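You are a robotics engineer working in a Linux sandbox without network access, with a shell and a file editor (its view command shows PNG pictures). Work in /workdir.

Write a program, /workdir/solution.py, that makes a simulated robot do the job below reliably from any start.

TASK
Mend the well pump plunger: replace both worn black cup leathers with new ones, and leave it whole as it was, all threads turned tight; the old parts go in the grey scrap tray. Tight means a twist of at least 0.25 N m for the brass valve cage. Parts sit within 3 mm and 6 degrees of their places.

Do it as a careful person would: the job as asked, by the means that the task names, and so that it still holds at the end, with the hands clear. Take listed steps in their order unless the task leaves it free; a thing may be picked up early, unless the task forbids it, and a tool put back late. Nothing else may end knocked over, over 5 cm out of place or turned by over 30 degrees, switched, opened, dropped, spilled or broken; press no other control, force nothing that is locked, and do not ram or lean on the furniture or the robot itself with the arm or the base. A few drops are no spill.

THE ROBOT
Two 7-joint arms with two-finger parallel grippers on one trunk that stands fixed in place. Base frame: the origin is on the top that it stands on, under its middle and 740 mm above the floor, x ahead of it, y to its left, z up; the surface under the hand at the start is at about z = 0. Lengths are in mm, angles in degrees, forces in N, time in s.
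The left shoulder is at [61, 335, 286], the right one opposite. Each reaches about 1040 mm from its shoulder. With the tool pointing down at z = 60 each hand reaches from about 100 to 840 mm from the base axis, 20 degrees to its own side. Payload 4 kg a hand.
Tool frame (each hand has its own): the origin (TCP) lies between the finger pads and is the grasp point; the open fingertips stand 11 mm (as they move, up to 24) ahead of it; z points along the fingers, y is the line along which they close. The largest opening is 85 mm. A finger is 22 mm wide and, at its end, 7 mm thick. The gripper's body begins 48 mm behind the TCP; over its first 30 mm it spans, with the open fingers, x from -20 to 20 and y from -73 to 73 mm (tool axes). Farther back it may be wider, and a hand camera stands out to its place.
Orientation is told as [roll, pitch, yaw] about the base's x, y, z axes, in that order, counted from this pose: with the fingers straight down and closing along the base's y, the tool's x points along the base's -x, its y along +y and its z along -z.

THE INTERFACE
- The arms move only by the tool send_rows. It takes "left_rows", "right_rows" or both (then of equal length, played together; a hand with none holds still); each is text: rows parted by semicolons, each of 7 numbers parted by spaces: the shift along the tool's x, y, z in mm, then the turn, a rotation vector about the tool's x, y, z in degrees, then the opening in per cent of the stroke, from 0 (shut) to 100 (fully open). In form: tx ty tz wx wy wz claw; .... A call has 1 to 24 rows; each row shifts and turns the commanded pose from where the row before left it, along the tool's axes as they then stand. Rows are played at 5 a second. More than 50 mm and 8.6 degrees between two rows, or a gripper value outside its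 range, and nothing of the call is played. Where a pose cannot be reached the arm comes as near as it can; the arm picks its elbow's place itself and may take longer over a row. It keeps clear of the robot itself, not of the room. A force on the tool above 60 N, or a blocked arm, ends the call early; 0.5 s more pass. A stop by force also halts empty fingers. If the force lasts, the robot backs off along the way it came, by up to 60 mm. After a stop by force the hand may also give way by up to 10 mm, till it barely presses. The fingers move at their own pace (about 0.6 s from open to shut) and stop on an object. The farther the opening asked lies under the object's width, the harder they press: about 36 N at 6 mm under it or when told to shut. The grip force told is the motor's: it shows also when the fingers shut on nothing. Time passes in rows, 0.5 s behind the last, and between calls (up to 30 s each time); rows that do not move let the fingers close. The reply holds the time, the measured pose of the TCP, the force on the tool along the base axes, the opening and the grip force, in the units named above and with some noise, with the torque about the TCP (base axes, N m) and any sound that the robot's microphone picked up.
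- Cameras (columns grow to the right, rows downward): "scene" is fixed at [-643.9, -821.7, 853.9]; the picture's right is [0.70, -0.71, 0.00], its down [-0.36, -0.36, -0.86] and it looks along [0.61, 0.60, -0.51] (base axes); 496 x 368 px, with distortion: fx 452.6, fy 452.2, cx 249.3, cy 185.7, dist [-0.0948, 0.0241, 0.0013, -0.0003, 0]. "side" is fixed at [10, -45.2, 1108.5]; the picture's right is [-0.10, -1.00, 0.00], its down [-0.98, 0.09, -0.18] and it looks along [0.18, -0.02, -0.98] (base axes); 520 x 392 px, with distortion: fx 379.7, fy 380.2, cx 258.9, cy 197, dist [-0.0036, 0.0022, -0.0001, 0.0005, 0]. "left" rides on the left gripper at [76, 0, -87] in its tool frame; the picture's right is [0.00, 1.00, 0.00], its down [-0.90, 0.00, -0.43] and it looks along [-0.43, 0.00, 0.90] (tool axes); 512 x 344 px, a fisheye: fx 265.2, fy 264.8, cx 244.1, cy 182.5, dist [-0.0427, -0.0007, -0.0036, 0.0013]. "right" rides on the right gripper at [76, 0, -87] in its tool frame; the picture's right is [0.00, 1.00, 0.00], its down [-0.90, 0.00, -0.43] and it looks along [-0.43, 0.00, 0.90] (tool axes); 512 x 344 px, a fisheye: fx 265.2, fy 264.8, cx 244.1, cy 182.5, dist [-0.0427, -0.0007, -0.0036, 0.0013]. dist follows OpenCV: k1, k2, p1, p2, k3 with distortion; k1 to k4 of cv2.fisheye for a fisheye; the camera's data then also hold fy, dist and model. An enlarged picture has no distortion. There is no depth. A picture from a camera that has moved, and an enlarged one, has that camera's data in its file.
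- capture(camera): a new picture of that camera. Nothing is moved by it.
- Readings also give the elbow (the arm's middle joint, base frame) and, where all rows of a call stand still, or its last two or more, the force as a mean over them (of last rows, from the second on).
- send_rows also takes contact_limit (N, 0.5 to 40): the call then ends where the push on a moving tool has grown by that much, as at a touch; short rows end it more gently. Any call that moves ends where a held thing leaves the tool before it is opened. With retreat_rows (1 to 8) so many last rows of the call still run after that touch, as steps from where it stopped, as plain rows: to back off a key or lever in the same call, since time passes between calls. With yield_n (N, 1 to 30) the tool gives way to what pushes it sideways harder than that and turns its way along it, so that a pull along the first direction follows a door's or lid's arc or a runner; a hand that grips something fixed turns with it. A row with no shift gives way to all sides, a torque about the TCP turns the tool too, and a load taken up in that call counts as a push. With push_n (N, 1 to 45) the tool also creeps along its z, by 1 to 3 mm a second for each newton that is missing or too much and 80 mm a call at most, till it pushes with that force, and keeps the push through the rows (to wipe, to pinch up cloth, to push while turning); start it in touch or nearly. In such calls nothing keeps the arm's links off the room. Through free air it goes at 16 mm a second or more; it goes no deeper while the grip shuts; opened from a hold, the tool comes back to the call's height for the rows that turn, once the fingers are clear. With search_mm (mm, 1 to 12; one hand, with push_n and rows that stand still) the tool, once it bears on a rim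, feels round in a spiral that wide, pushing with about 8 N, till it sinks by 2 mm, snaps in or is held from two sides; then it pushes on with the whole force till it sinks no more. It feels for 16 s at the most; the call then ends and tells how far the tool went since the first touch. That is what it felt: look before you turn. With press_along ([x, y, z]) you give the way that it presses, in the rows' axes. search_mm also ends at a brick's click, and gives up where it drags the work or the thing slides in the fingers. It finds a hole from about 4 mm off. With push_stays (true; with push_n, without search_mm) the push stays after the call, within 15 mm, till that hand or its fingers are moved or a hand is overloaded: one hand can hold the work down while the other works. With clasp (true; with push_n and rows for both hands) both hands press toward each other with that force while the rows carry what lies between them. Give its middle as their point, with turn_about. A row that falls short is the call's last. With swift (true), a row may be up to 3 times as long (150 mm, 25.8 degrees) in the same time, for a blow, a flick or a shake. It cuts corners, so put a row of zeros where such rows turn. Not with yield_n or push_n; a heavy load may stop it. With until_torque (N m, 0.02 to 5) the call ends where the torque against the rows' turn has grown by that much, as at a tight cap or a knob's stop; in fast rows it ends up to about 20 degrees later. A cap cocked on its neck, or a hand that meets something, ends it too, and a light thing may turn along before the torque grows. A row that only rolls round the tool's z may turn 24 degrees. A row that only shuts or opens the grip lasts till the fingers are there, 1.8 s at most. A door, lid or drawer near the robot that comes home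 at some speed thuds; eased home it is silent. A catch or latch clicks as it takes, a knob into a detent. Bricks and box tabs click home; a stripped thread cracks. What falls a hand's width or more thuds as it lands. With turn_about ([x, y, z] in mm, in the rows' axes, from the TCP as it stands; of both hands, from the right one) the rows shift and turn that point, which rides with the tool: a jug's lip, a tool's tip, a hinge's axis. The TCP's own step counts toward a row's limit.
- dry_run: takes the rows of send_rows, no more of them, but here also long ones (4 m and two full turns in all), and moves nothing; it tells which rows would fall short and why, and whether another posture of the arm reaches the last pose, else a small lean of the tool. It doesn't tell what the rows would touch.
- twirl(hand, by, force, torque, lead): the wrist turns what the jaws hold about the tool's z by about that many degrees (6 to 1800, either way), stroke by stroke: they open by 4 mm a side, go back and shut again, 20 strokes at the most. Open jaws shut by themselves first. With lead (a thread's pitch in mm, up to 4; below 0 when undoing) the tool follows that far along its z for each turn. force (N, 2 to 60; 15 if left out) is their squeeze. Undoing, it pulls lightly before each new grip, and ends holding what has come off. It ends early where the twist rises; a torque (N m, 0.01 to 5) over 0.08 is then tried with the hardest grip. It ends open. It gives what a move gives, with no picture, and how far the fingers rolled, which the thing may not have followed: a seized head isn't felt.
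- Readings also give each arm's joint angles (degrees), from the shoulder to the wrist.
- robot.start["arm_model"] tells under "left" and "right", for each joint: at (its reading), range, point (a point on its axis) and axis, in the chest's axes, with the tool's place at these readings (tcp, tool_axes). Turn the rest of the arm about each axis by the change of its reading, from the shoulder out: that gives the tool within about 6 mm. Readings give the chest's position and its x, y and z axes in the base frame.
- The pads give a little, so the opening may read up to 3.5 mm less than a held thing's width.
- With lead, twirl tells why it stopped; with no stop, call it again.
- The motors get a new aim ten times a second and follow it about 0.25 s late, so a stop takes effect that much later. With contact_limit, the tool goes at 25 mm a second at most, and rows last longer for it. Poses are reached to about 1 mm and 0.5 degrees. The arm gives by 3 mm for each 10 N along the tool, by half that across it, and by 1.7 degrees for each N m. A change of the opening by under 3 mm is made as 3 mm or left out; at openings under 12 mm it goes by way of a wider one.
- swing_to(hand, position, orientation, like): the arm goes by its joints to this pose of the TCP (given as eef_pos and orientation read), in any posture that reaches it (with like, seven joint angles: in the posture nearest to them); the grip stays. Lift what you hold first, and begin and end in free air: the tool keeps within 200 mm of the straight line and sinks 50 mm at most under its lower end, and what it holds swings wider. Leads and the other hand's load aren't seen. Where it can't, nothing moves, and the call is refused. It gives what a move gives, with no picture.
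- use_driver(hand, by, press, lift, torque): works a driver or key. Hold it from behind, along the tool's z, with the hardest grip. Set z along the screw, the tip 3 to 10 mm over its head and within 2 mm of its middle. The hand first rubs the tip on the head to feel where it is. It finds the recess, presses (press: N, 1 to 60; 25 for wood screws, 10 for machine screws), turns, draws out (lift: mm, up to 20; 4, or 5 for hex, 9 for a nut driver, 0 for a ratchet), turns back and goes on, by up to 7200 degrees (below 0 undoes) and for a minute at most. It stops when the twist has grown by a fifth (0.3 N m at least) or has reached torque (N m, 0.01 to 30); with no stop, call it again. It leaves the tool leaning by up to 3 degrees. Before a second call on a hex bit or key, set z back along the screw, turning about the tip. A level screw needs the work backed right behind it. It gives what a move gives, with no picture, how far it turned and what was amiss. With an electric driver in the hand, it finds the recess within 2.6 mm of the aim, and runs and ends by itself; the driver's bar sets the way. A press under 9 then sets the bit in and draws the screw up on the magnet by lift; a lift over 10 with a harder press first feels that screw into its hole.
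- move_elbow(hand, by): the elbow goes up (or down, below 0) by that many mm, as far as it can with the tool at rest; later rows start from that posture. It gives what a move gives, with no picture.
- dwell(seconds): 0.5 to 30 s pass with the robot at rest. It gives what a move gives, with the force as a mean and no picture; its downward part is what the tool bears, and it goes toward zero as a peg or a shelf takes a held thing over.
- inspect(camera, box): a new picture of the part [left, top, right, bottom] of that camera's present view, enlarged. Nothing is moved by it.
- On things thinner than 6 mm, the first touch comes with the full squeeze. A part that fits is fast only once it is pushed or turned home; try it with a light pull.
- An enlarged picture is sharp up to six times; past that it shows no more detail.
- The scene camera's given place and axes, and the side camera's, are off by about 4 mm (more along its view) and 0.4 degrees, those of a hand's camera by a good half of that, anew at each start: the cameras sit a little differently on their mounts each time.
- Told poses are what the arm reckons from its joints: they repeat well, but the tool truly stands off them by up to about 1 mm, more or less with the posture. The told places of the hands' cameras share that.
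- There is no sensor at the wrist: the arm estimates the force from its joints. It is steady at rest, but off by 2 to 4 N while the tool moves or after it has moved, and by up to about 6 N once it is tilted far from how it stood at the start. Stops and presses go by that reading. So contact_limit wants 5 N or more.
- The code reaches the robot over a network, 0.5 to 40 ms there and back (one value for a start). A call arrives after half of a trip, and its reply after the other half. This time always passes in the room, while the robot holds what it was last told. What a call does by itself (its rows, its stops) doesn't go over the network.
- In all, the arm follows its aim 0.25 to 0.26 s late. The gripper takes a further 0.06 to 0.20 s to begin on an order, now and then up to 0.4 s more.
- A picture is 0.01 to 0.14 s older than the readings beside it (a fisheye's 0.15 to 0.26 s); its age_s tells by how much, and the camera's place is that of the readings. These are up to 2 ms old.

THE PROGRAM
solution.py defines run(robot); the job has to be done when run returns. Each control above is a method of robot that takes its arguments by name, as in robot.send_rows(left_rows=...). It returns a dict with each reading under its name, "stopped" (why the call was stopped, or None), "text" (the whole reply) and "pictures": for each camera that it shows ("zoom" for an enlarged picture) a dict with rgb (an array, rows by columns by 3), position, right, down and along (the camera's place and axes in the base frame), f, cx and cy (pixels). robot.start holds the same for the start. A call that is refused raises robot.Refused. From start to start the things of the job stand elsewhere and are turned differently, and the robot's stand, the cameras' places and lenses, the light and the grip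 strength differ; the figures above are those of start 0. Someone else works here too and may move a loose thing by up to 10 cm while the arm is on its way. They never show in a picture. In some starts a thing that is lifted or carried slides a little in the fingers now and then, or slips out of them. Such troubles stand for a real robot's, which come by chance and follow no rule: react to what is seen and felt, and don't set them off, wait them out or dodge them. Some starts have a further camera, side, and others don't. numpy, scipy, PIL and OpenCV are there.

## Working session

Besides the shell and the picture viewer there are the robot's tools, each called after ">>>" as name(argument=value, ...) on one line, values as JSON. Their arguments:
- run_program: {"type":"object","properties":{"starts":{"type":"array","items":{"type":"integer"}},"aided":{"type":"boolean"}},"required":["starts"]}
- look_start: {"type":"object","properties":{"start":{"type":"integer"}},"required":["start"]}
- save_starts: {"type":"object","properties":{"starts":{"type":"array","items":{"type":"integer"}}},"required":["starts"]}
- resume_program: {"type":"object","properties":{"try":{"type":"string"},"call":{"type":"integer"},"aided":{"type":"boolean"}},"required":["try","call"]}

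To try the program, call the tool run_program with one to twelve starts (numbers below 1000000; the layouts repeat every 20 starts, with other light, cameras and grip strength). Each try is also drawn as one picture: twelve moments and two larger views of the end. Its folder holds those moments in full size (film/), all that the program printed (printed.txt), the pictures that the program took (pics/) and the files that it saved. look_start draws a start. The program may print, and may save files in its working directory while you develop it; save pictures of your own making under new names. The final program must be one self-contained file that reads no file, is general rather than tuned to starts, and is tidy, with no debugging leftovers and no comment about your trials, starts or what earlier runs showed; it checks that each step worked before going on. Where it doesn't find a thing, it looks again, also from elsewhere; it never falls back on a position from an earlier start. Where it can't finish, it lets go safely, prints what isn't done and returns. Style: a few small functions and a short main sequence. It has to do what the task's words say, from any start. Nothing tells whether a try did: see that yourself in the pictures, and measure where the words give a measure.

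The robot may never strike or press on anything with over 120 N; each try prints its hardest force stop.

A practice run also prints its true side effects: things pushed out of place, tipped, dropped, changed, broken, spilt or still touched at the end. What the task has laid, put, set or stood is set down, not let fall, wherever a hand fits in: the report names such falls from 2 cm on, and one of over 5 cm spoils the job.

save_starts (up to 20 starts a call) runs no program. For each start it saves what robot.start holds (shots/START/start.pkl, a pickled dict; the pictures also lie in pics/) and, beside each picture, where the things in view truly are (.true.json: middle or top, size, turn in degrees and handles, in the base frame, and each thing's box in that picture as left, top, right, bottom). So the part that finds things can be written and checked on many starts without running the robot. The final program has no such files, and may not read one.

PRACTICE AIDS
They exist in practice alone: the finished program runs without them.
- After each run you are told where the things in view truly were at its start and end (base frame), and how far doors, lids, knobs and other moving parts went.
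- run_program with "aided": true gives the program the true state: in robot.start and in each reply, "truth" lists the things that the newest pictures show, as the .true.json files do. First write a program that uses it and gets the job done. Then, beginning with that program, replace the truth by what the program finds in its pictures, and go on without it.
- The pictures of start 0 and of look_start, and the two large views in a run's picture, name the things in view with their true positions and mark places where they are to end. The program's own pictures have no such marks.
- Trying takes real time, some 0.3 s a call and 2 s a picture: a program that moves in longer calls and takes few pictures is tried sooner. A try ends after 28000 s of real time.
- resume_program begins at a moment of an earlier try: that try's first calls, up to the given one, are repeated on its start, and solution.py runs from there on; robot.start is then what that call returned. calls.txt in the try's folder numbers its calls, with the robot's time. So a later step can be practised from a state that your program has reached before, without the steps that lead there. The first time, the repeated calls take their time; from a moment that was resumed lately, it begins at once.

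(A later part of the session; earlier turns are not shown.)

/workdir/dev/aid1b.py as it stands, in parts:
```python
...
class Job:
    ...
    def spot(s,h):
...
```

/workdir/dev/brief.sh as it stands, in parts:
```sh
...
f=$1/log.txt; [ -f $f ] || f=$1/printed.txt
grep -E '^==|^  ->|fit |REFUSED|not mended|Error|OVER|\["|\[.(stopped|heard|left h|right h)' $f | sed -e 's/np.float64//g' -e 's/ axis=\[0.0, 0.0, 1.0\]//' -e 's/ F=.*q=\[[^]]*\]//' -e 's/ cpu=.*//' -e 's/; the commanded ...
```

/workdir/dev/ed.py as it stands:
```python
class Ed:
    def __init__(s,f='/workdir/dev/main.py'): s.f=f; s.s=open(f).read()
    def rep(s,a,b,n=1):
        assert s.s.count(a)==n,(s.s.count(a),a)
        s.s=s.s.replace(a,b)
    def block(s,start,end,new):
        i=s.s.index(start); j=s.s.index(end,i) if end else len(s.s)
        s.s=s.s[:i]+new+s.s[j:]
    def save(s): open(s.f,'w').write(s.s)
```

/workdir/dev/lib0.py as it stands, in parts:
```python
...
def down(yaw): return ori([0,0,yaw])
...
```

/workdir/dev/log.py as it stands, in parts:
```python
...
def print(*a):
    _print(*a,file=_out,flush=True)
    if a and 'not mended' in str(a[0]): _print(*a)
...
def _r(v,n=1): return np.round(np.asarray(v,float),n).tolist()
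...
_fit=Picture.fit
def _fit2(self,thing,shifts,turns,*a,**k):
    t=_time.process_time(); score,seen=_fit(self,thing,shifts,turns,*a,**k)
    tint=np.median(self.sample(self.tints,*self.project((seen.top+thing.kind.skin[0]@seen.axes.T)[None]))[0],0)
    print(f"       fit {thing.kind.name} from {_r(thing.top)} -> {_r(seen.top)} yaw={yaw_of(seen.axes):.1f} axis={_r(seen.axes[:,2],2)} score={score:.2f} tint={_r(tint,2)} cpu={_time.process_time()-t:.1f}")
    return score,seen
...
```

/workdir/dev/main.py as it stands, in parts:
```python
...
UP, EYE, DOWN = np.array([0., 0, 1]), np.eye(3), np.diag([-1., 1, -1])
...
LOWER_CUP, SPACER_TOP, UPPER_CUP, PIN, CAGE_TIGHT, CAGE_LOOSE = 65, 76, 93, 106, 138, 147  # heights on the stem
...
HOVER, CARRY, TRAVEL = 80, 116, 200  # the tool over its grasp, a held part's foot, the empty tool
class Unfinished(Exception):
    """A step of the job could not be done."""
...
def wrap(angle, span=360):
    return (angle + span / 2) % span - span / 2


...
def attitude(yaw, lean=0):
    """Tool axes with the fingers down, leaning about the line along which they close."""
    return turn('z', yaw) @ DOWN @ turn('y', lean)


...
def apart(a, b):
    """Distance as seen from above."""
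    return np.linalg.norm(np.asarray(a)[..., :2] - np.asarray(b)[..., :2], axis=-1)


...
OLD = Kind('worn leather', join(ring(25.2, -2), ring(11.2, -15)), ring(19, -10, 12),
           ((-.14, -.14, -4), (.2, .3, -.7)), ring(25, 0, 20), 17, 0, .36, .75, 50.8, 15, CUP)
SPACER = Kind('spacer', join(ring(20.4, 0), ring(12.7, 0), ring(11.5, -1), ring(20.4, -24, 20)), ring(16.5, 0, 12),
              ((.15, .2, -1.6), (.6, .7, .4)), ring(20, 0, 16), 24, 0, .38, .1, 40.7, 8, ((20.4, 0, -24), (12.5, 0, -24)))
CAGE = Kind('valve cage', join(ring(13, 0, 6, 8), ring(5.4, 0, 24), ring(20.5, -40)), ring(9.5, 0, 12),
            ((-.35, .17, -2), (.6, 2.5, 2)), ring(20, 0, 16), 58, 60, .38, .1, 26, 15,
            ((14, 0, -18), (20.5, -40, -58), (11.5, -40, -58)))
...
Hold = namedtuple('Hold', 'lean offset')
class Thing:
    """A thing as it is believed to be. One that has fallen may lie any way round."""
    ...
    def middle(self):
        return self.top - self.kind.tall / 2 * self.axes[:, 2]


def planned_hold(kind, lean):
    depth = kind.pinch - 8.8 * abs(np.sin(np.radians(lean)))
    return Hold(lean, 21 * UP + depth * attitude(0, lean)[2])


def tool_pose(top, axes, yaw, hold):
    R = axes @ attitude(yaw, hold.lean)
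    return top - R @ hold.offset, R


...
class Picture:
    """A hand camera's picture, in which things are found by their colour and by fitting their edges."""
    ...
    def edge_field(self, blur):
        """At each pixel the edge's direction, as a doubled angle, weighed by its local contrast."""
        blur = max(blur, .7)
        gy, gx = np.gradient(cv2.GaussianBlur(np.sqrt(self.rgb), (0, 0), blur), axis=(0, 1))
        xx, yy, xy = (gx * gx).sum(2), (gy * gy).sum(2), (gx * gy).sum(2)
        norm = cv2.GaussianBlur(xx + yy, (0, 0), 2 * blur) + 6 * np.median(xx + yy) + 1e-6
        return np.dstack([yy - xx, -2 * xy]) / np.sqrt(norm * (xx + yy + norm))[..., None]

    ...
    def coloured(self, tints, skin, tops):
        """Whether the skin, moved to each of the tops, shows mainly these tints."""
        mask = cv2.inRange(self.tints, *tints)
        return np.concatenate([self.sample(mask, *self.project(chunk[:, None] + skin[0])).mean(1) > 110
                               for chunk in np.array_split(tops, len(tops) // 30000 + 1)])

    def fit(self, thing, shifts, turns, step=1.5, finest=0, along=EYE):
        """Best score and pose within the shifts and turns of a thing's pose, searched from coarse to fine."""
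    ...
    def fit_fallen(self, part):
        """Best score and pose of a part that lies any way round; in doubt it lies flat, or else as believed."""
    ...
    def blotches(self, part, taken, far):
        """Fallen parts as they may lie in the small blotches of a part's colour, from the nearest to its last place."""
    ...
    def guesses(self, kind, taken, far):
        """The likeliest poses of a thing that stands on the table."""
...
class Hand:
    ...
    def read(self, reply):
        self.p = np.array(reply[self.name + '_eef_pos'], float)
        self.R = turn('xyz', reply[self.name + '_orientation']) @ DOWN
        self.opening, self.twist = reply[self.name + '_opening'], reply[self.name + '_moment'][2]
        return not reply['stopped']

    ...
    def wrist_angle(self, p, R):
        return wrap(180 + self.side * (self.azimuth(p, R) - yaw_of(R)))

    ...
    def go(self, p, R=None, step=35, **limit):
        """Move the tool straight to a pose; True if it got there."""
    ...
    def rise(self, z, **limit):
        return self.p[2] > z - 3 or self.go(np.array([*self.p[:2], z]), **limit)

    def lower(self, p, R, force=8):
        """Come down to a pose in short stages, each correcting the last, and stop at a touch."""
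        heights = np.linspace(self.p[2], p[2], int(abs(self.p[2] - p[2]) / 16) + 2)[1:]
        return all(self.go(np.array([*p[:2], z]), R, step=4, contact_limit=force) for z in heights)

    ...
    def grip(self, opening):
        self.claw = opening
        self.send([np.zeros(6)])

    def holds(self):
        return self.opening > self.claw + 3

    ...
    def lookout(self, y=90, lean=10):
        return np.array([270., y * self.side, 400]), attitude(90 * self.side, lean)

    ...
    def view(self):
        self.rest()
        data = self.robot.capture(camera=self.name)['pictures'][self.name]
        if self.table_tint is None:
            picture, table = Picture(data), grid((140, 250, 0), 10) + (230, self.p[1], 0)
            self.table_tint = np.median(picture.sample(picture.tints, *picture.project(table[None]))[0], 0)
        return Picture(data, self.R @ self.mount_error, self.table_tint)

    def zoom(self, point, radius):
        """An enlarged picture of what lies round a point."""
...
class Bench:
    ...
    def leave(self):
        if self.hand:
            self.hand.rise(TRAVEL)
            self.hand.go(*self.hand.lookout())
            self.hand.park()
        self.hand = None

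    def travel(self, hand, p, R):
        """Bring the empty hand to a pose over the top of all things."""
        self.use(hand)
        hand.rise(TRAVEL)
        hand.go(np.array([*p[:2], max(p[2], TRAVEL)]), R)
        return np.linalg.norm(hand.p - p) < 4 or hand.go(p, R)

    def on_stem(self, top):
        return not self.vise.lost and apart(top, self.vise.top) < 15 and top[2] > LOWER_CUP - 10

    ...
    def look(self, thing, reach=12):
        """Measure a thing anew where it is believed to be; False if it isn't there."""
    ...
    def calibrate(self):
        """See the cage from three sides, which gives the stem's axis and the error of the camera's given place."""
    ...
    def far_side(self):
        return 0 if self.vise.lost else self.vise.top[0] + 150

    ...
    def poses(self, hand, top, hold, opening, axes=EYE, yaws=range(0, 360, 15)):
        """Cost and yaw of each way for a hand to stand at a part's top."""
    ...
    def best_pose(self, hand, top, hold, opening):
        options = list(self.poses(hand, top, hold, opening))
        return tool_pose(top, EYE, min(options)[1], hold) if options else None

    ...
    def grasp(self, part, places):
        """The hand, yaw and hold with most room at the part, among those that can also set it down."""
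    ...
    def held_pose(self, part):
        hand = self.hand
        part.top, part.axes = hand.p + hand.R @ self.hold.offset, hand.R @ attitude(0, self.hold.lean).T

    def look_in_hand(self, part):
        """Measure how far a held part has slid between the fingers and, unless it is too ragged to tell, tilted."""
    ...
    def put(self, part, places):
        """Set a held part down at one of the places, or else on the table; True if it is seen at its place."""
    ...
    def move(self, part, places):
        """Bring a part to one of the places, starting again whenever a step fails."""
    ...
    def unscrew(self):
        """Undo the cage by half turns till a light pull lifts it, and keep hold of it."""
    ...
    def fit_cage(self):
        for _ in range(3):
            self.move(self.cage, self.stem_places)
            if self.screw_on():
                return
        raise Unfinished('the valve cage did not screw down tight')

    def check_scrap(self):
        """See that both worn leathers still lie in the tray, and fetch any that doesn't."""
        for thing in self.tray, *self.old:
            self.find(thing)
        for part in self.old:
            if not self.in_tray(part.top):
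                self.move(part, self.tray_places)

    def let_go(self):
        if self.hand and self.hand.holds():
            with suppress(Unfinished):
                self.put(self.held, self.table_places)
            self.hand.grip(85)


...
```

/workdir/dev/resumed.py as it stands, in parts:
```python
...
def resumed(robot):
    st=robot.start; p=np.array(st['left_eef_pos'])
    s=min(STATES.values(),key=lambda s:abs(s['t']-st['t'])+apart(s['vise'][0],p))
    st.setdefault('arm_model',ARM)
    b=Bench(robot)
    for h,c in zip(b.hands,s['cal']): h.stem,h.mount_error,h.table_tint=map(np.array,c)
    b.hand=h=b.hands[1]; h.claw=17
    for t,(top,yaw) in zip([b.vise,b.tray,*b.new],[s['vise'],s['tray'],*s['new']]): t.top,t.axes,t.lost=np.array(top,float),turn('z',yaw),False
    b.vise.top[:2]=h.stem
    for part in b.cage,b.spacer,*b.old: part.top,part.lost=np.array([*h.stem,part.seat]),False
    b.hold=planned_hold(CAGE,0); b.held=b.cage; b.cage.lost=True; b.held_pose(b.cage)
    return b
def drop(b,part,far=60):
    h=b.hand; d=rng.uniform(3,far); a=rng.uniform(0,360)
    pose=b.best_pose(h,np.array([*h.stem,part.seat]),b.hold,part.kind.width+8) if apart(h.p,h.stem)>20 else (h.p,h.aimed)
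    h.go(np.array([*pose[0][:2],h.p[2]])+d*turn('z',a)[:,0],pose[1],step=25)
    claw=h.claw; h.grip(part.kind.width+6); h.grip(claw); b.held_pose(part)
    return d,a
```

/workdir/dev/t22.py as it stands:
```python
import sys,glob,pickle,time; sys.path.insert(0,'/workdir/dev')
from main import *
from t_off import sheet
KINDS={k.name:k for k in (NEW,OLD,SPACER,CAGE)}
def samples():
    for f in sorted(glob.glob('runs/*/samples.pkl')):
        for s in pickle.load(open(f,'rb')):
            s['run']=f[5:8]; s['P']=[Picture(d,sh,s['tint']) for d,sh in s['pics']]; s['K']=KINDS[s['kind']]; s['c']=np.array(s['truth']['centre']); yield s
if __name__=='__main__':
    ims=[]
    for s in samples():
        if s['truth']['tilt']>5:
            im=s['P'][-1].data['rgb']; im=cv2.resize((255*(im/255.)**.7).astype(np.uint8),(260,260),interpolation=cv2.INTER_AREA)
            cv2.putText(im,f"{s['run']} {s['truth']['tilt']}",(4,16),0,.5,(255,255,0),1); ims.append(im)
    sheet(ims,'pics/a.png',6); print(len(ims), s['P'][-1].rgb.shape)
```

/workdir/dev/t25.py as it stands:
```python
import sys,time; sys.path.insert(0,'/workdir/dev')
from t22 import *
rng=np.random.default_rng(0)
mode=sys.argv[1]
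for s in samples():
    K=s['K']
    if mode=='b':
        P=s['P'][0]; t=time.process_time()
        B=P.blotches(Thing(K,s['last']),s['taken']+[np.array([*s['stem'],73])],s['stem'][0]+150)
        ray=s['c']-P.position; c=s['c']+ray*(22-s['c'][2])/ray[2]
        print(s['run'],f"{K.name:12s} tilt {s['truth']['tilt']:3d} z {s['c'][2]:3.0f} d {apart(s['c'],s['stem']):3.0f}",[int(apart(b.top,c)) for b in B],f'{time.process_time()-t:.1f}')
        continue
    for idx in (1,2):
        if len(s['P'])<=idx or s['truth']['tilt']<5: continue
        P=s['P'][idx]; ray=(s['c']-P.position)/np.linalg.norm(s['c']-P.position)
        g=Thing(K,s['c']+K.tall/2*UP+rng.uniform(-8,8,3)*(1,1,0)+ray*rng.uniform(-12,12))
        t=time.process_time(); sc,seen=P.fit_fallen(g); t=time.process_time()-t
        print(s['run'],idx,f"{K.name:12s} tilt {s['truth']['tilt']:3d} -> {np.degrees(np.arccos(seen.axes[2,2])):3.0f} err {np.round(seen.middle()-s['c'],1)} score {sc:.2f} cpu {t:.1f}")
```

```bash
cd /workdir && cp dev/main.py dev/main_wip1.py && cat > dev/e6.py <<'EOF'
from ed import Ed
e=Ed()
e.block("def planned_hold(kind, lean):","def tool_pose",'''def planned_hold(part, lean):
    """An upright part is pinched as deep as it allows, a fallen one well inside the pads."""
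    axis = attitude(0, lean)[2]
    if part.fallen:
        return Hold(lean, 16 * UP + min(part.kind.tall / 2, 10) * axis)
    return Hold(lean, 21 * UP + (part.kind.pinch - 8.8 * abs(axis[0])) * axis)


''')
e.rep('''    gaps = (p + balls[:, :3] @ R.T)[:, None] - columns
    gaps[..., 2] = np.maximum(gaps[..., 2], 0)
    return (np.linalg.norm(gaps, axis=2) - balls[:, 3:]).min(initial=99)
''','''    centres, radii = p + balls[:, :3] @ R.T, balls[:, 3:]
    if (centres[:, 2:] - radii).min() < -4:
        return -99
    gaps = centres[:, None] - columns
    gaps[..., 2] = np.maximum(gaps[..., 2], 0)
    return (np.linalg.norm(gaps, axis=2) - radii).min(initial=99)
''')
e.rep('''        field, rough = self.edge_field(2 * self.data['f'] / np.linalg.norm(ray)), []''',
      '''        field, rough = self.edge_field(1.7 * self.data['f'] / np.linalg.norm(ray)), []''')
e.rep('''        axis = seen.axes[:, 2] * (np.sign(seen.axes[2, 2]) if part.kind in (OLD, SPACER) else 1)
''','''        axis = seen.axes[:, 2]
        if part.kind in (OLD, SPACER):  # either end will do for their top
            axis = axis * np.sign(axis @ (part.axes[:, 2] + 3 * UP))
''')
e.rep('''        return 255 < spans.min() and spans.max() < 715 and -110 < self.wrist_angle(p, R) < 135''',
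      '''        return R[2, 2] < -.47 and 255 < spans.min() and spans.max() < 715 and -110 < self.wrist_angle(p, R) < 135''')
e.block("    def look(self, thing, reach=12):","    def calibrate(self):",'''    def look(self, thing, reach=12):
        """Measure a thing anew where it is believed to be; False if it isn't there."""
        kind, hand, shifts = thing.kind, self.hand, (reach, reach, 0)
        if thing.fallen:
            thing.score, seen = hand.zoom(thing.middle(), 50).fit_fallen(thing)
        else:
            if kind.width and self.on_stem(thing.top):
                thing.top, shifts = np.array([*hand.stem, thing.top[2]]), (1, 1, 9)
            picture = hand.zoom(thing.middle(), np.linalg.norm(kind.edges[0], axis=1).max() + reach + 5)
            thing.score, seen = picture.fit(thing, shifts, (0, 0, 30 if kind.period else 0), max(1.5, reach / 20))
        thing.lost = thing.score < kind.least
        if not thing.lost:
            thing.top, thing.axes = seen.top, seen.axes
        return not thing.lost

    def hover(self, place, z):
        """Bring the working hand over a place to look at it; False if it can't get there."""
        pose = self.best_pose(self.hand, np.array([*place[:2], z]), Hold(0, np.zeros(3)), 85)
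        return pose and self.travel(self.hand, *pose)

    def lookouts(self, thing):
        """Take a hand from one view to the next: over the thing's last place, then all over the table."""
        hands = [self.hand] if self.hand.holds() else sorted(self.hands, key=lambda hand: hand is not self.hand)
        for hand in hands:
            hand.claw = hand.claw if hand.holds() else 85
        if thing.top is not None and self.hover(thing.top, 300):
            yield self.hand
        for y, lean in (90, 10), (280, 10), (-30, 35):
            for hand in hands:
                self.travel(hand, *hand.lookout(y, lean))
                yield hand

    def sightings(self, thing):
        """Where a thing may be, each with a hand's camera on it.

        A part that was lost near the stem may have slid down it, or hang cocked on its end.
        """
        kind, mislaid = thing.kind, thing.seat and thing.top is not None
        near_stem = mislaid and apart(thing.top, self.vise.top) < 60
        taken = [t.top for t in self.things if t is not thing and not t.lost and t.kind.width and kind.width]
        if not self.vise.lost:
            taken.append(self.vise.top + LOWER_CUP * UP)
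        for hand in self.lookouts(thing):
            if near_stem:
                yield Thing(kind, np.array([*hand.stem, thing.seat]), seat=thing.seat)
            picture = hand.view()
            yield from picture.guesses(kind, taken, self.far_side())
            if mislaid:
                yield from (spot for spot in picture.blotches(thing, taken, self.far_side()) if self.hover(spot.top, 160))
        if near_stem and self.hover(self.vise.top, 230):
            yield Thing(kind, np.array([*self.hand.stem, PIN - 8 + kind.tall]), fallen=True)

    def find(self, thing):
        """Search till a thing is seen clearly or on its seat, or else settle for its best likeness.

        The vise is told from its picture on the leaflet by the cage that stands over it.
        """
        best = Thing(thing.kind)
        for guess in self.sightings(thing):
            proof = Thing(CAGE, np.array([*guess.top[:2], CAGE_TIGHT])) if thing is self.vise else guess
            if self.look(proof) and proof.score > best.score:
                best, best.score = guess, proof.score
            if best.score > proof.kind.least + .15 or best.seat:
                break
        if best.lost:
            raise Unfinished(f'the {thing.kind.name} was not found')
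        thing.top, thing.axes, thing.fallen, thing.lost = best.top, best.axes, best.fallen, False

''')
e.block("    def grasp(self, part, places):","    def held_pose(self, part):",'''    def grasp(self, part, places):
        """The hand, yaw and hold with most room at the part, among those that can also set it down."""
        options, opening = [], part.kind.width + 14
        yaws = range(0, 360, 60 if part.kind is CAGE and not part.fallen else 15)
        for hand in self.hands:
            goals = places(hand, part)[:2]
            for lean in range(-60, 61, 15) if part.fallen else (0, 15, -15, 30, -30):
                hold = planned_hold(part, lean)
                fits = any(self.best_pose(hand, goal, hold, opening - 6) for goal in goals)
                extra = .4 * abs(lean) + 4 * (hand is not self.hand) + 40 * (not fits)
                for cost, yaw in self.poses(hand, part.top, hold, opening, part.axes, yaws):
                    failed = sum(h is hand and abs(wrap(y - yaw)) < 40 for h, y in self.misses)
                    options.append((cost + extra + 20 * failed, hand, yaw, hold))
        if not options:
            raise Unfinished(f'the {part.kind.name} cannot be gripped as it lies')
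        return min(options, key=lambda option: option[0])[1:]

    def still_there(self, part):
        top, axis = part.top, part.axes[:, 2]
        return self.look(part) and apart(top, part.top) < 10 and axis @ part.axes[:, 2] > .95

    def take(self, part, places):
        """Look at a part on the way down to it, grip it and lift it; False if it has to be tried again."""
        hand, yaw, self.hold = self.grasp(part, places)
        p, R = tool_pose(part.top, part.axes, yaw, self.hold)
        hand.claw, on_stem = part.kind.width + 14, self.on_stem(part.top)
        there = self.travel(hand, p + HOVER * UP, R)
        if there and not self.still_there(part):
            return False
        if there and on_stem and part is self.cage and not part.fallen:
            self.unscrew()
        elif there and hand.go(tool_pose(part.top, part.axes, yaw, self.hold)[0] + 28 * UP, R):
            if not (on_stem or self.still_there(part)):
                return False
            p, R = tool_pose(part.top, part.axes, yaw, self.hold)
            if hand.lower(p, R) or part.fallen and hand.p[2] < p[2] + 6:
                hand.grip(part.kind.width - 9)
        guard = dict(step=5, contact_limit=20) if on_stem else dict(step=20)
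        gripped = hand.holds() and hand.opening < part.kind.width + 6
        if gripped and hand.rise(hand.p[2] + CARRY - part.top[2] + part.kind.tall, **guard):
            self.held, part.lost = part, True
            return True
        part.lost = hand.claw < part.kind.width and not hand.holds()
        self.misses.append((hand, yaw))
        hand.grip(part.kind.width + 14)
        return False

''')
e.rep('''        self.look_in_hand(part)
        p, R = tool_pose(top, EYE, yaw, self.hold)
        free, margin = (PIN + 4 + part.kind.tall - top[2], 3.5) if self.on_stem(top) else (45, 6.5)
        highest = max(p[2], tool_pose(top, EYE, yaw, planned_hold(part.kind, self.hold.lean))[0][2]) + margin
''','''        free, margin = (PIN + 4 + part.kind.tall - top[2], 3.5) if self.on_stem(top) else (45, 6.5)
        if part.fallen:
            margin = 14
        else:
            self.look_in_hand(part)
        p, R = tool_pose(top, EYE, yaw, self.hold)
        highest = max(p[2], tool_pose(top, EYE, yaw, planned_hold(part, self.hold.lean))[0][2]) + margin
''')
e.rep('''                hand.grip(part.kind.width + (8 if scrap else 14))
                hand.rise(hand.p[2] + HOVER)
                return self.look(part) and tried < len(wanted) and abs(part.top[2] - top[2]) < 4.5
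''','''                part.fallen = part.fallen and part.kind is OLD
                hand.grip(part.kind.width + (8 if scrap else 14))
                hand.rise(hand.p[2] + HOVER)
                return self.look(part) and tried < len(wanted) and (scrap or abs(part.top[2] - top[2]) < 4.5)
''')
e.rep('''        """Bring a part to one of the places, starting again whenever a step fails."""''',
      '''        """Bring a part to one of the places, starting again whenever a step fails.

        One that has fallen and is still needed is first stood on the table.
        """''')
e.rep('''            if self.take(part, places) and self.put(part, places):
                return
''','''            goals = self.table_places if part.fallen and part.kind is not OLD else places
            if self.take(part, goals) and self.put(part, goals) and goals == places:
                return
''')
e.rep('''        for thing in self.tray, *self.old:
            self.find(thing)
''','''        self.hover(self.tray.top, 300)
        for thing in self.tray, *self.old:
            if not self.look(thing):
                self.find(thing)
''')
e.save()
EOF
cd dev && python e6.py && cd .. && sed -i 's/planned_hold(CAGE,0)/planned_hold(b.cage,0)/' dev/resumed.py && python -m pyflakes dev/main.py; awk 'length>120{print FILENAME": "FNR": "length}' dev/main.py; python dev/t25.py f
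```

```text
dev/main.py: 105: 122
dev/main.py: 389: 121
dev/main.py: 392: 121
dev/main.py: 509: 122
025 1 valve cage   tilt  98 ->  98 err [ 0.1  2.1 -6.1] score 0.49 cpu 8.4
025 2 valve cage   tilt  98 ->  98 err [ 0.5  2.2 -4.9] score 0.50 cpu 8.8
025 1 worn leather tilt  35 ->  38 err [ 0.4 -0.7  6.7] score 0.46 cpu 4.2
025 2 worn leather tilt  35 ->  37 err [1.  0.8 1.1] score 0.46 cpu 4.5
025 1 spacer       tilt  29 ->  30 err [1.  0.  1.4] score 0.96 cpu 4.6
025 2 spacer       tilt  29 ->  32 err [ 1.2 -0.3  2.4] score 0.83 cpu 5.3
026 1 valve cage   tilt  98 ->   3 err [  2.9  -8.9 -22.6] score 0.18 cpu 10.0
026 2 valve cage   tilt  98 ->  94 err [ 0.7  4.1 -7.6] score 0.38 cpu 9.5
026 1 spacer       tilt  90 ->  88 err [-2.5 -1.5 -7.3] score 0.58 cpu 4.5
026 2 spacer       tilt  90 ->  88 err [-0.1 -0.3 -2. ] score 0.89 cpu 4.7
026 1 worn leather tilt  37 ->  36 err [-0.1  0.2  6.2] score 0.65 cpu 4.7
026 2 worn leather tilt  37 ->  36 err [-0.1 -1.1  2.4] score 0.78 cpu 4.9
027 1 valve cage   tilt  98 ->  88 err [ 3.6 -0.9 14. ] score 0.34 cpu 9.4
027 2 valve cage   tilt  98 ->  98 err [ 0.2 -0.7 -0.6] score 0.68 cpu 9.1
027 1 spacer       tilt  90 ->  90 err [ 2.2  1.2 -3.4] score 0.77 cpu 4.3
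027 2 spacer       tilt  90 ->  89 err [-0.1  0.7 -2.7] score 0.86 cpu 4.7
028 1 valve cage   tilt  90 ->  90 err [-0.3  0.3 -1.5] score 0.59 cpu 9.8
028 2 valve cage   tilt  90 ->  92 err [ 0.2 -0.4  1.6] score 0.51 cpu 8.9
028 1 spacer       tilt 180 ->   1 err [-0.4 -0.5  1. ] score 0.85 cpu 4.7
028 2 spacer       tilt 180 ->   5 err [ 0.4 -1.5  4.4] score 0.76 cpu 5.2
028 1 worn leather tilt 180 ->   2 err [ 1.4 -2.4  1.1] score 0.68 cpu 5.0
028 2 worn leather tilt 180 ->   2 err [ 0.  -0.6  1.5] score 0.83 cpu 4.5
028 1 new leather  tilt 180 -> 179 err [-0.9 -0.8  4.1] score 0.91 cpu 4.7
028 2 new leather  tilt 180 -> 178 err [ 0.4 -0.7  1.9] score 0.89 cpu 5.3
029 1 valve cage   tilt  96 ->  97 err [-0.5 -3.  -0.9] score 0.44 cpu 9.4
029 2 valve cage   tilt  96 ->  96 err [ 0.  -2.3 -0.2] score 0.56 cpu 9.1
029 1 worn leather tilt  34 ->  15 err [-1.6 -4.5 -0.8] score 0.52 cpu 5.2
029 2 worn leather tilt  34 ->  17 err [-2.1 -4.9  2.1] score 0.48 cpu 5.1
030 1 valve cage   tilt  98 ->  98 err [ 0.2  0.7 -2. ] score 0.59 cpu 9.3
030 2 valve cage   tilt  98 ->  99 err [ 0.2 -0.1  0.3] score 0.51 cpu 9.3
031 1 valve cage   tilt  97 ->  10 err [ -8.2   9.1 -21.9] score 0.18 cpu 10.0
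031 1 worn leather tilt  18 ->  21 err [ 0.2 -1.1 -5.7] score 0.77 cpu 4.9
031 2 worn leather tilt  18 ->  18 err [ 0.9  0.1 -3.8] score 0.77 cpu 4.8
031 1 spacer       tilt 180 ->   5 err [-1.1 -1.5  1.7] score 0.84 cpu 4.5
031 2 spacer       tilt 180 ->   1 err [-0.5 -1.2  1.7] score 0.82 cpu 5.1
031 1 worn leather tilt  13 ->  14 err [ 1.  -2.1  5.1] score 0.77 cpu 4.8
031 2 worn leather tilt  13 ->  12 err [-1.3 -2.9  5.6] score 0.59 cpu 4.8
python3.13: No module named pyflakes
```

```bash
cd /workdir && cat > dev/droptest.py <<'EOF'

def run(robot):
    b=resumed(robot)
    steps=[(b.cage,b.table_places),(b.old[0],b.tray_places),(b.spacer,b.table_places),(b.old[1],b.tray_places),(b.new[0],b.stem_places),(b.spacer,b.stem_places),(b.new[1],b.stem_places)]
    try:
        for i,(part,places) in enumerate(steps[:STEPS]):
            if i==0 or b.take(part,places):
                print('== DROP',part.kind.name,drop(b,part))
            b.move(part,places)
        if STEPS>6: b.fit_cage()
        b.check_scrap()
    except (Unfinished, robot.Refused) as trouble:
        print('The plunger is not mended:', trouble)
        b.let_go()
    b.leave()
STEPS=7
EOF
python - <<'EOF'
s=open('dev/log.py').read()
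s=s.replace(">1100",">3500")
s=s.replace('''def _fit2(self,thing,shifts,turns,*a,**k):
''','''_ff=Picture.fit_fallen
def _ff2(self,part):
    Picture.fit=_fit; t=_time.process_time(); score,seen=_ff(self,part); Picture.fit=_fit2
    print(f"       fit FALLEN {part.kind.name} from {_r(part.middle())} -> {_r(seen.middle())} axis={_r(seen.axes[:,2],2)} score={score:.2f} cpu={_time.process_time()-t:.1f}")
    return score,seen
Picture.fit_fallen=_ff2
def _fit2(self,thing,shifts,turns,*a,**k):
''')
open('dev/log.py','w').write(s)
EOF
cat dev/main.py dev/resumed.py dev/droptest.py dev/log.py > solution.py; python -c "import solution"; ls runs | tail -30
```

```text
013_start57
013_start58
013_start59
014_start60
014_start61
014_start62
014_start63
014_start64
014_start65
014_start66
014_start67
014_start68
014_start72
015_start52
016_start52
017_start52
018_start52
019_start52
020_start52
021_start52
022_start52
023_start52
024_start52
025_start52
026_start44
027_start51
028_start53
029_start55
030_start56
031_start50
```

>>> resume_program(try="013_start53", call=135, aided=true)

```text
start 53: the program ran to its end; ended at 375 s after 167 calls; force stops 0; side effects: none; picture: runs/032_start53/film.png
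truly, at the start (base frame, mm): new tan cup leather middle [310.0, 138.0, 9.0], turned -146.0 degrees; bronze spacer middle [260.0, 0.0, 64.0], turned -90.0 degrees; new tan cup leather middle [169.0, 246.0, 9.0], turned 72.0 degrees; brass valve cage middle [260.0, 0.0, 109.0], turned -90.0 degrees; worn black cup leather middle [260.0, 0.0, 57.0], turned -90.0 degrees; worn black cup leather middle [260.0, 0.0, 84.0], turned -90.0 degrees; well scrap top [270.0, -250.0, 4.0], turned -90.0 degrees; pump plunger leaflet middle [515.0, -117.0, 133.0], turned -85.0 degrees; pump cylinder middle [660.0, 450.0, 135.0], turned -90.0 degrees; grey scrap tray middle [270.0, -250.0, 17.0], turned -90.0 degrees
truly, at the end (base frame, mm): new tan cup leather middle [310.0, 138.0, 9.0], turned -146.0 degrees; bronze spacer middle [260.0, 0.0, 64.0], turned -90.0 degrees; new tan cup leather middle [169.0, 246.0, 9.0], turned 72.0 degrees; brass valve cage middle [320.0, 225.0, 29.0], turned -151.0 degrees; worn black cup leather middle [260.0, 0.0, 57.0], turned -90.0 degrees; worn black cup leather middle [328.0, -140.0, 9.0], turned -75.0 degrees; well scrap top [270.0, -250.0, 4.0], turned -90.0 degrees
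The plunger is not mended: the worn leather did not get to its place
```

```bash
cd /workdir && grep -E '^==|^  ->|fit |TRUTH|REFUSED|not mended|Error|OVER|\["|\[.(stopped|heard|left h|right h)' runs/032_start53/log.txt | sed -e 's/np.float64//g' -e 's/ axis=\[0.0, 0.0, 1.0\]//' -e 's/ F=.*q=\[[^]]*\]//' -e 's/; the commanded pose.*//' | cut -c1-190
```

```text
        TRUTH new tan cup leather [([310.0, 138.0, 9.0], -146.0, 0), ([169.0, 246.0, 9.0], 72.0, 0)]
        TRUTH bronze spacer [([260.0, 0.0, 64.0], -90.0, 0)]
        TRUTH brass valve cage [([260.0, 1.0, 144.0], -87.0, 1)]
        TRUTH worn black cup leather [([260.0, 0.0, 57.0], -90.0, 0), ([260.0, 0.0, 85.0], -90.0, 0)]
        TRUTH pump plunger leaflet [([515.0, -117.0, 133.0], -85.0, 0)]
        TRUTH grey scrap tray [([270.0, -250.0, 17.0], -90.0, 0)]
        TRUTH brass valve cage [([264.0, 0.0, 145.0], -87.0, 1)]
        TRUTH brass valve cage [([260.0, 0.0, 118.0], -83.0, 0)]
== DROP valve cage (5.1401751296835805, 3.718541424576829)
== move valve cage
== find valve cage
       fit valve cage from [260.1, 0.4, 147.0] -> [259.9, 0.1, 148.1] yaw=6.8 score=0.86 tint=[0.13, 0.71, -0.46] cpu=0.2
  -> find found
  -> grasp ('left', 60, 0)
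       fit valve cage from [260.1, 0.4, 148.1] -> [260.2, 0.2, 147.1] yaw=6.3 score=0.82 tint=[0.13, 0.71, -0.53] cpu=0.2
        TRUTH brass valve cage [([260.0, 0.0, 118.0], -84.0, 0)]
        TRUTH brass valve cage [([259.0, 0.0, 125.0], -84.0, 0)]
        TRUTH brass valve cage [([259.0, 0.0, 144.0], -84.0, 0)]
  -> take True
        TRUTH brass valve cage [([320.0, 226.0, 144.0], -151.0, 0)]
        TRUTH pump cylinder [([660.0, 450.0, 135.0], -90.0, 0)]
        TRUTH brass valve cage [([320.0, 226.0, 143.0], -151.0, 0)]
       fit valve cage from [320.2, 225.3, 182.6] -> [319.9, 226.5, 171.7] yaw=119.9 axis=[-0.01, 0.0, 1.0] score=0.71 tint=[0.06, 0.66, -0.37] cpu=0.6
  -> look_in_hand ((-0.3), [-1.24, -0.31, 8.94])
        TRUTH brass valve cage [([320.0, 224.0, 75.0], -151.0, 0)]
        TRUTH brass valve cage [([320.0, 226.0, 61.0], -150.0, 1)]
        TRUTH brass valve cage [([321.0, 224.0, 48.0], -150.0, 0)]
        TRUTH brass valve cage [([320.0, 225.0, 33.0], -151.0, 0)]
  29 l go<lower<set_down            t=215.3 p=[320.3, 224.4, 66.4] o=[0.0, -0.2, 119.7] ["stopped in row 3 (left hand): the force on the tool changed by as much as was asked
        TRUTH brass valve cage [([320.0, 225.0, 29.0], -151.0, 0)]
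  -> set_down True
       fit valve cage from [319.9, 225.7, 58.0] -> [320.6, 224.9, 58.0] yaw=119.7 score=0.86 tint=[0.1, 0.68, -0.39] cpu=0.2
  -> put True
  -> move done
  -> grasp ('left', 75, 0)
       fit worn leather from [260.1, 0.4, 93.0] -> [260.1, 0.4, 94.5] yaw=-0.0 score=0.54 tint=[-0.03, -0.02, -1.76] cpu=0.1
        TRUTH worn black cup leather [([260.0, 0.0, 123.0], -90.0, 0)]
  -> take True
        TRUTH worn black cup leather [([278.0, -26.0, 123.0], -90.0, 0)]
        TRUTH worn black cup leather [([305.0, -125.0, 26.0], 136.0, 115)]
        TRUTH worn black cup leather [([328.0, -140.0, 9.0], -75.0, 0)]
== DROP worn leather (31.61921764952643, 305.45234607566016)
== move worn leather
== find worn leather
       fit worn leather from [260.1, 0.4, 93.0] -> [260.1, -0.4, 96.8] yaw=-0.0 score=0.42 tint=[0.32, 0.37, -0.65] cpu=0.1
  -> find found
  -> grasp ('left', 75, 0)
       fit worn leather from [260.1, 0.4, 96.8] -> [260.1, -0.4, 97.5] yaw=-0.0 score=0.45 tint=[0.32, 0.36, -0.75] cpu=0.1
  -> take False
== find worn leather
       fit worn leather from [260.1, 0.4, 93.0] -> [260.1, 0.4, 93.0] yaw=-0.0 score=0.43 tint=[0.32, 0.41, -0.52] cpu=0.1
  -> find found
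  -> grasp ('left', 120, 0)
       fit worn leather from [260.1, 0.4, 93.0] -> [260.1, 1.1, 92.2] yaw=-0.0 score=0.46 tint=[0.26, 0.32, -0.85] cpu=0.1
  -> take False
== find worn leather
       fit worn leather from [260.1, 0.4, 93.0] -> [260.1, 0.4, 93.0] yaw=-0.0 score=0.48 tint=[0.32, 0.39, -0.47] cpu=0.0
  -> find found
  -> grasp ('left', 30, 0)
       fit worn leather from [260.1, 0.4, 93.0] -> [260.1, 0.4, 96.0] yaw=-0.0 score=0.43 tint=[0.18, 0.22, -0.49] cpu=0.1
  -> take False
== find worn leather
       fit worn leather from [260.1, 0.4, 93.0] -> [260.1, 0.4, 93.0] yaw=-0.0 score=0.45 tint=[0.32, 0.4, -0.51] cpu=0.0
  -> find found
  -> grasp ('left', 165, 0)
       fit worn leather from [260.1, 0.4, 93.0] -> [260.9, 0.4, 97.5] yaw=-0.0 score=0.39 tint=[0.25, 0.37, -0.3] cpu=0.0
  -> take False
== find worn leather
       fit worn leather from [260.1, 0.4, 93.0] -> [260.1, 0.4, 92.2] yaw=-0.0 score=0.47 tint=[0.32, 0.4, -0.54] cpu=0.0
  -> find found
  -> grasp ('left', 210, 0)
       fit worn leather from [260.1, 0.4, 92.2] -> [260.9, 0.4, 96.8] yaw=-0.0 score=0.39 tint=[0.1, 0.17, -0.03] cpu=0.1
  -> take False
== find worn leather
       fit worn leather from [260.1, 0.4, 93.0] -> [260.1, 0.4, 92.2] yaw=-0.0 score=0.46 tint=[0.33, 0.41, -0.53] cpu=0.1
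  -> find found
  -> grasp ('left', 345, -15)
       fit worn leather from [260.1, 0.4, 92.2] -> [260.1, 0.4, 96.0] yaw=-0.0 score=0.38 tint=[0.1, 0.09, -0.78] cpu=0.0
  -> take False
== find worn leather
       fit worn leather from [260.1, 0.4, 93.0] -> [260.1, 0.4, 93.0] yaw=-0.0 score=0.47 tint=[0.32, 0.39, -0.39] cpu=0.1
  -> find found
  -> grasp ('right', 270, 15)
       fit worn leather from [260.0, -0.0, 93.0] -> [260.0, 0.7, 97.5] yaw=-0.0 score=0.48 tint=[0.32, 0.39, -0.77] cpu=0.1
  -> take False
== find worn leather
       fit worn leather from [260.0, -0.0, 93.0] -> [260.0, 0.7, 98.2] yaw=-0.0 score=0.46 tint=[0.27, 0.38, -0.39] cpu=0.1
  -> find found
  -> grasp ('right', 315, -15)
       fit worn leather from [260.0, -0.0, 98.2] -> [260.0, -0.0, 95.2] yaw=-0.0 score=0.34 tint=[0.13, 0.14, -0.62] cpu=0.0
  -> take False
== find worn leather
       fit worn leather from [260.0, -0.0, 93.0] -> [260.0, 0.7, 85.5] yaw=-0.0 score=0.39 tint=[0.3, 0.41, -0.27] cpu=0.1
  -> find found
  -> grasp ('right', 315, -15)
       fit worn leather from [260.0, -0.0, 85.5] -> [260.8, -0.0, 87.8] yaw=-0.0 score=0.31 tint=[0.36, 0.43, -0.63] cpu=0.1
  -> take False
== find worn leather
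       fit worn leather from [260.0, -0.0, 93.0] -> [260.0, 0.7, 98.2] yaw=-0.0 score=0.48 tint=[0.27, 0.38, -0.35] cpu=0.1
  -> find found
  -> grasp ('right', 315, -15)
       fit worn leather from [260.0, -0.0, 98.2] -> [260.8, 0.7, 88.5] yaw=-0.0 score=0.34 tint=[0.35, 0.43, -0.54] cpu=0.1
  -> take False
The plunger is not mended: the worn leather did not get to its place
```

```bash
cd /workdir && cat > dev/e7.py <<'EOF'
from ed import Ed
e=Ed()
e.rep('''            if near_stem:
                yield Thing(kind, np.array([*hand.stem, thing.seat]), seat=thing.seat)
            picture = hand.view()
            yield from picture.guesses(kind, taken, self.far_side())
            if mislaid:
                yield from (spot for spot in picture.blotches(thing, taken, self.far_side()) if self.hover(spot.top, 160))
''','''            picture, far = hand.view(), self.far_side()
            if near_stem and picture.coloured(kind.tints, kind.skin, np.array([(*hand.stem, thing.seat)])).all():
                yield Thing(kind, np.array([*hand.stem, thing.seat]), seat=thing.seat)
            yield from picture.guesses(kind, taken, far)
            if mislaid:
                yield from (guess for guess in picture.blotches(thing, taken, far) if self.hover(guess.top, 160))
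''')
e.save()
EOF
cd dev && python e7.py && cd .. && cat > dev/b2.sh <<'EOF'
#!/bin/bash
# summary of a logged run from the first DROP / find on
grep -E '^==|^  ->|fit |REFUSED|not mended|Error|OVER|\["|\[.(stopped|heard|left h|right h)'"$3" $1/log.txt | sed -e 's/np.float64//g' -e 's/ axis=\[0.0, 0.0, 1.0\]//' -e 's/ F=.*q=\[[^]]*\]//' -e 's/; the commanded pose.*//' -e 's/ tint=[^]]*\]//' -e 's/ cpu=.*//' -e 's/^  */ /' -e 's/ (left hand)//; s/ (right hand)//; s/the force on the tool changed by as much as was asked.*/touch/' | cut -c1-${2:-170}
EOF
chmod +x dev/b2.sh; cat dev/main.py dev/resumed.py dev/droptest.py dev/log.py > solution.py; python -c "import solution"
```

```text
(no output)
```

>>> resume_program(try="013_start53", call=135, aided=true)

```text
start 53: the program ran to its end; ended at 337 s after 122 calls; force stops 0; side effects: none; picture: runs/033_start53/film.png
truly, at the start (base frame, mm): new tan cup leather middle [310.0, 138.0, 9.0], turned -146.0 degrees; bronze spacer middle [260.0, 0.0, 64.0], turned -90.0 degrees; new tan cup leather middle [169.0, 246.0, 9.0], turned 72.0 degrees; brass valve cage middle [260.0, 0.0, 109.0], turned -90.0 degrees; worn black cup leather middle [260.0, 0.0, 57.0], turned -90.0 degrees; worn black cup leather middle [260.0, 0.0, 84.0], turned -90.0 degrees; well scrap top [270.0, -250.0, 4.0], turned -90.0 degrees; pump plunger leaflet middle [515.0, -117.0, 133.0], turned -85.0 degrees; pump cylinder middle [660.0, 450.0, 135.0], turned -90.0 degrees; grey scrap tray middle [270.0, -250.0, 17.0], turned -90.0 degrees
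truly, at the end (base frame, mm): new tan cup leather middle [310.0, 138.0, 9.0], turned -146.0 degrees; bronze spacer middle [367.0, -9.0, 20.0], turned 63.0 degrees; new tan cup leather middle [169.0, 246.0, 9.0], turned 72.0 degrees; brass valve cage middle [319.0, 225.0, 29.0], turned -150.0 degrees; worn black cup leather middle [260.0, 0.0, 57.0], turned -90.0 degrees; worn black cup leather middle [269.0, -220.0, 13.0], turned -142.0 degrees; well scrap top [270.0, -250.0, 4.0], turned -90.0 degrees
The plunger is not mended: no place took the spacer
```

```bash
cd /workdir; dev/b2.sh runs/033_start53 | tail -70; tail -30 runs/033_start53/log.txt | cut -c1-330
```

```text
== DROP valve cage (3.422765058253245, 171.0458602578254)
== move valve cage
== find valve cage
 fit valve cage from [260.1, 0.4, 147.0] -> [259.9, 0.2, 147.5] yaw=0.3 score=0.86
 -> find found
 -> grasp ('left', 60, 0)
 fit valve cage from [260.1, 0.4, 147.5] -> [260.1, 0.1, 147.2] yaw=0.8 score=0.84
 -> take True
 fit valve cage from [319.7, 224.7, 181.2] -> [319.7, 225.4, 170.6] yaw=120.0 axis=[-0.0, 0.01, 1.0] score=0.71
 -> look_in_hand ((-0.3), [-0.56, -0.41, 8.56])
 31 l go<lower<set_down            t=216.9 p=[319.5, 224.3, 66.0] o=[0.2, -0.4, 119.9] ["stopped in row 4: touch
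 -> set_down True
 fit valve cage from [319.5, 225.0, 58.0] -> [319.0, 224.7, 58.0] yaw=119.9 score=0.86
 -> put True
 -> move done
 -> grasp ('left', 75, 0)
 fit worn leather from [260.1, 0.4, 93.0] -> [260.9, 1.1, 104.2] yaw=-0.0 score=0.51
 -> take True
== DROP worn leather (38.82567257244887, 222.7875548225849)
== move worn leather
== find worn leather
 fit worn leather from [150.0, -32.5, 17.0] -> [148.8, -30.6, 17.0] yaw=-0.0 score=0.65
 fit worn leather from [40.0, 372.5, 17.0] -> [41.2, 371.2, 17.0] yaw=-0.0 score=0.34
 fit worn leather from [637.5, 427.5, 17.0] -> [636.9, 428.1, 17.0] yaw=-0.0 score=0.27
 fit worn leather from [612.5, 327.5, 17.0] -> [611.9, 327.5, 17.0] yaw=-0.0 score=0.23
 fit worn leather from [148.8, -30.6, 17.0] -> [148.0, -29.1, 17.0] yaw=-0.0 score=0.53
 -> find found
 -> grasp ('left', 135, 0)
 fit worn leather from [148.0, -29.1, 17.0] -> [150.2, -31.4, 17.0] yaw=-0.0 score=0.49
 fit worn leather from [150.2, -31.4, 17.0] -> [150.2, -32.1, 17.0] yaw=-0.0 score=0.41
 -> take True
 fit scrap tray from [271.4, -249.1, 33.0] -> [271.4, -249.8, 33.0] yaw=0.5 score=0.55
 fit worn leather from [271.3, -214.0, 141.3] -> [274.6, -207.2, 137.8] yaw=60.2 axis=[0.0, -0.0, 1.0] score=0.37
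 -> look_in_hand ((-0.0), [-7.5, 0.51, 1.5])
 76 l go<lower<set_down            t=266.1 p=[268.6, -220.7, 27.6] o=[0.0, 0.1, 60.2] ["stopped in row 4: touch
 -> set_down True
 fit worn leather from [271.9, -213.9, 21.0] -> [268.9, -219.9, 21.0] yaw=60.2 score=0.50
 -> put True
 -> move done
 -> grasp ('left', 75, 0)
 fit spacer from [260.1, 0.4, 76.0] -> [260.4, 0.1, 76.5] yaw=-0.0 score=0.59
 -> take True
== DROP spacer (24.722760751543888, 334.5924183970341)
== move spacer
== find spacer
 fit spacer from [392.5, 42.5, 24.0] -> [391.9, 42.5, 24.0] yaw=-0.0 score=0.28
 fit spacer from [320.0, 220.0, 24.0] -> [320.6, 220.0, 24.0] yaw=-0.0 score=0.25
 fit spacer from [391.9, 42.5, 24.0] -> [380.2, 31.0, 24.0] yaw=-0.0 score=0.16
 fit FALLEN spacer from [393.5, 44.5, 22.0] -> [393.0, 45.0, 19.6] axis=[0.75, -0.67, 0.01] score=0.93
 -> find found
 -> grasp ('right', 345, -60)
 fit FALLEN spacer from [393.0, 45.0, 19.6] -> [392.5, 44.6, 20.2] axis=[0.73, -0.68, 0.01] score=0.61
 fit FALLEN spacer from [392.5, 44.6, 20.2] -> [393.2, 45.7, 17.5] axis=[0.74, -0.67, -0.01] score=0.73
 116 r go<lower<take                t=326.6 p=[396.0, 33.8, 35.5] o=[31.1, 26.6, -27.6] ["stopped in row 4: touch
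 -> take True
The plunger is not mended: no place took the spacer
 119 r grip<let_go                  t=331.4 p=[396.2, 34.7, 157.9] o=[31.1, 26.6, -27.3] ['heard: thud']
 103 l inspect zoom<look<find
       fit FALLEN spacer from [393.5, 44.5, 22.0] -> [393.0, 45.0, 19.6] axis=[0.75, -0.67, 0.01] score=0.93 cpu=3.5
  -> find found
  -> grasp ('right', 345, -60)
 104 l go<rise<leave                t=298.8 p=[394.2, 43.8, 200.4] o=[-0.2, 0.0, 104.9] F=[0.7, 0.8, -0.8] M=[-0.09, 0.05, -0.05] w=85.2 q=[76, 30, 53, 98, -26, 64, 60] 
 105 l go<leave<use                 t=300.8 p=[270.1, 90.3, 400.8] o=[-0.2, 10.2, 90.1] F=[-0.8, 0.0, 0.4] M=[-0.15, -0.05, -0.06] w=85.2 q=[99, -10, 48, 96, 1, 83, 39] 
 106 l swing<park<leave             t=306.9 p=[260.0, 420.4, 500.2] o=[0.0, 0.0, 142.6] F=[0.1, -0.4, -0.4] M=[0.11, -0.24, 0.12] w=85.2 q=[-23, -10, 1, 80, 0, 110, 62] 
 107 r swing<use<travel             t=310.4 p=[269.2, -89.7, 399.8] o=[0.0, 9.8, -90.1] F=[1.0, 0.6, 0.2] M=[-0.03, -0.03, 0.17] w=85.2 q=[36, -4, -5, 94, -8, 84, 49] 
 108 r go<travel<take               t=312.9 p=[397.2, 34.6, 200.5] o=[30.3, 25.8, -27.2] F=[-1.0, 0.9, 1.2] M=[-0.3, -0.31, 0.0] w=55.2 q=[4, 30, -30, 108, -38, 38, 146] 
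 109 r go<travel<take               t=314.0 p=[395.6, 33.2, 112.2] o=[30.1, 26.0, -27.1] F=[-0.1, 0.0, 0.9] M=[-0.01, -0.12, 0.25] w=55.2 q=[2, 42, -34, 113, -40, 24, 156] 
 111 r inspect zoom<look<still_there
       fit FALLEN spacer from [393.0, 45.0, 19.6] -> [392.5, 44.6, 20.2] axis=[0.73, -0.68, 0.01] score=0.61 cpu=3.4
 112 r go<take<move                 t=319.4 p=[395.3, 33.6, 60.8] o=[30.0, 26.0, -27.1] F=[-1.4, -0.9, 0.8] M=[0.13, -0.32, 0.14] w=55.2 q=[-1, 52, -40, 113, -32, 15, 154] 
 114 r inspect zoom<look<still_there
       fit FALLEN spacer from [392.5, 44.6, 20.2] -> [393.2, 45.7, 17.5] axis=[0.74, -0.67, -0.01] score=0.73 cpu=3.3
 115 r go<lower<take                t=325.0 p=[396.4, 33.8, 45.3] o=[30.8, 27.0, -27.3] F=[-1.6, -1.4, 0.5] M=[0.14, -0.37, 0.02] w=55.2 q=[-4, 56, -42, 114, -28, 12, 151] 
 116 r go<lower<take                t=326.6 p=[396.0, 33.8, 35.5] o=[31.1, 26.6, -27.6] F=[-2.1, -1.4, 1.0] M=[0.19, -0.36, -0.04] w=55.2 q=[-4, 58, -43, 114, -27, 9, 152] ["stopped in row 4 (right hand): the force on the tool changed by as much as was asked; the commanded pose now lies on the row's lin"]
 117 r grip<take<move               t=328.2 p=[396.5, 34.5, 36.0] o=[31.2, 26.8, -27.6] F=[-1.9, -1.6, 2.5] M=[0.23, -0.36, -0.03] w=40.3 q=[-4, 58, -43, 114, -27, 9, 152] 
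        TRUTH bronze spacer [([395.0, 48.0, 20.0], -132.0, 90)]
 118 r go<rise<take                 t=330.1 p=[396.1, 34.5, 158.4] o=[31.0, 26.6, -27.3] F=[0.9, 1.1, -2.0] M=[-0.09, -0.14, 0.16] w=39.6 q=[-4, 39, -42, 111, -29, 27, 142] 
        TRUTH bronze spacer [([394.0, 48.0, 141.0], -131.0, 90)]
  -> take True
The plunger is not mended: no place took the spacer
 119 r grip<let_go                  t=331.4 p=[396.2, 34.7, 157.9] o=[31.1, 26.6, -27.3] F=[1.0, 1.0, -0.5] M=[-0.02, -0.13, 0.2] w=85.2 q=[-4, 39, -42, 111, -29, 27, 142] ['heard: thud']
        TRUTH bronze spacer [([365.0, -12.0, 20.0], 63.0, 90)]
        TRUTH pump plunger leaflet [([526.0, -119.0, 133.0], -87.0, 0)]
 120 r go<rise<leave                t=332.3 p=[396.7, 34.5, 200.1] o=[30.7, 26.8, -27.5] F=[-0.1, -0.8, -1.4] M=[0.38, -0.1, 0.04] w=85.2 q=[-4, 33, -42, 108, -28, 34, 138] 
        TRUTH bronze spacer [([367.0, -9.0, 20.0], 63.0, 90)]
 121 r go<leave                     t=334.6 p=[269.4, -91.0, 399.7] o=[0.2, 10.5, -90.3] F=[0.3, -0.7, 0.3] M=[0.12, -0.01, 0.04] w=85.2 q=[9, -5, -29, 94, -11, 84, 53] 
 122 r swing<park<leave             t=336.9 p=[260.1, -420.3, 500.1] o=[0.0, 0.3, -142.9] F=[1.4, -1.0, 1.2] M=[0.19, 0.33, 0.05] w=85.2 q=[-24, -10, 1, 80, 0, 110, 62] 
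```

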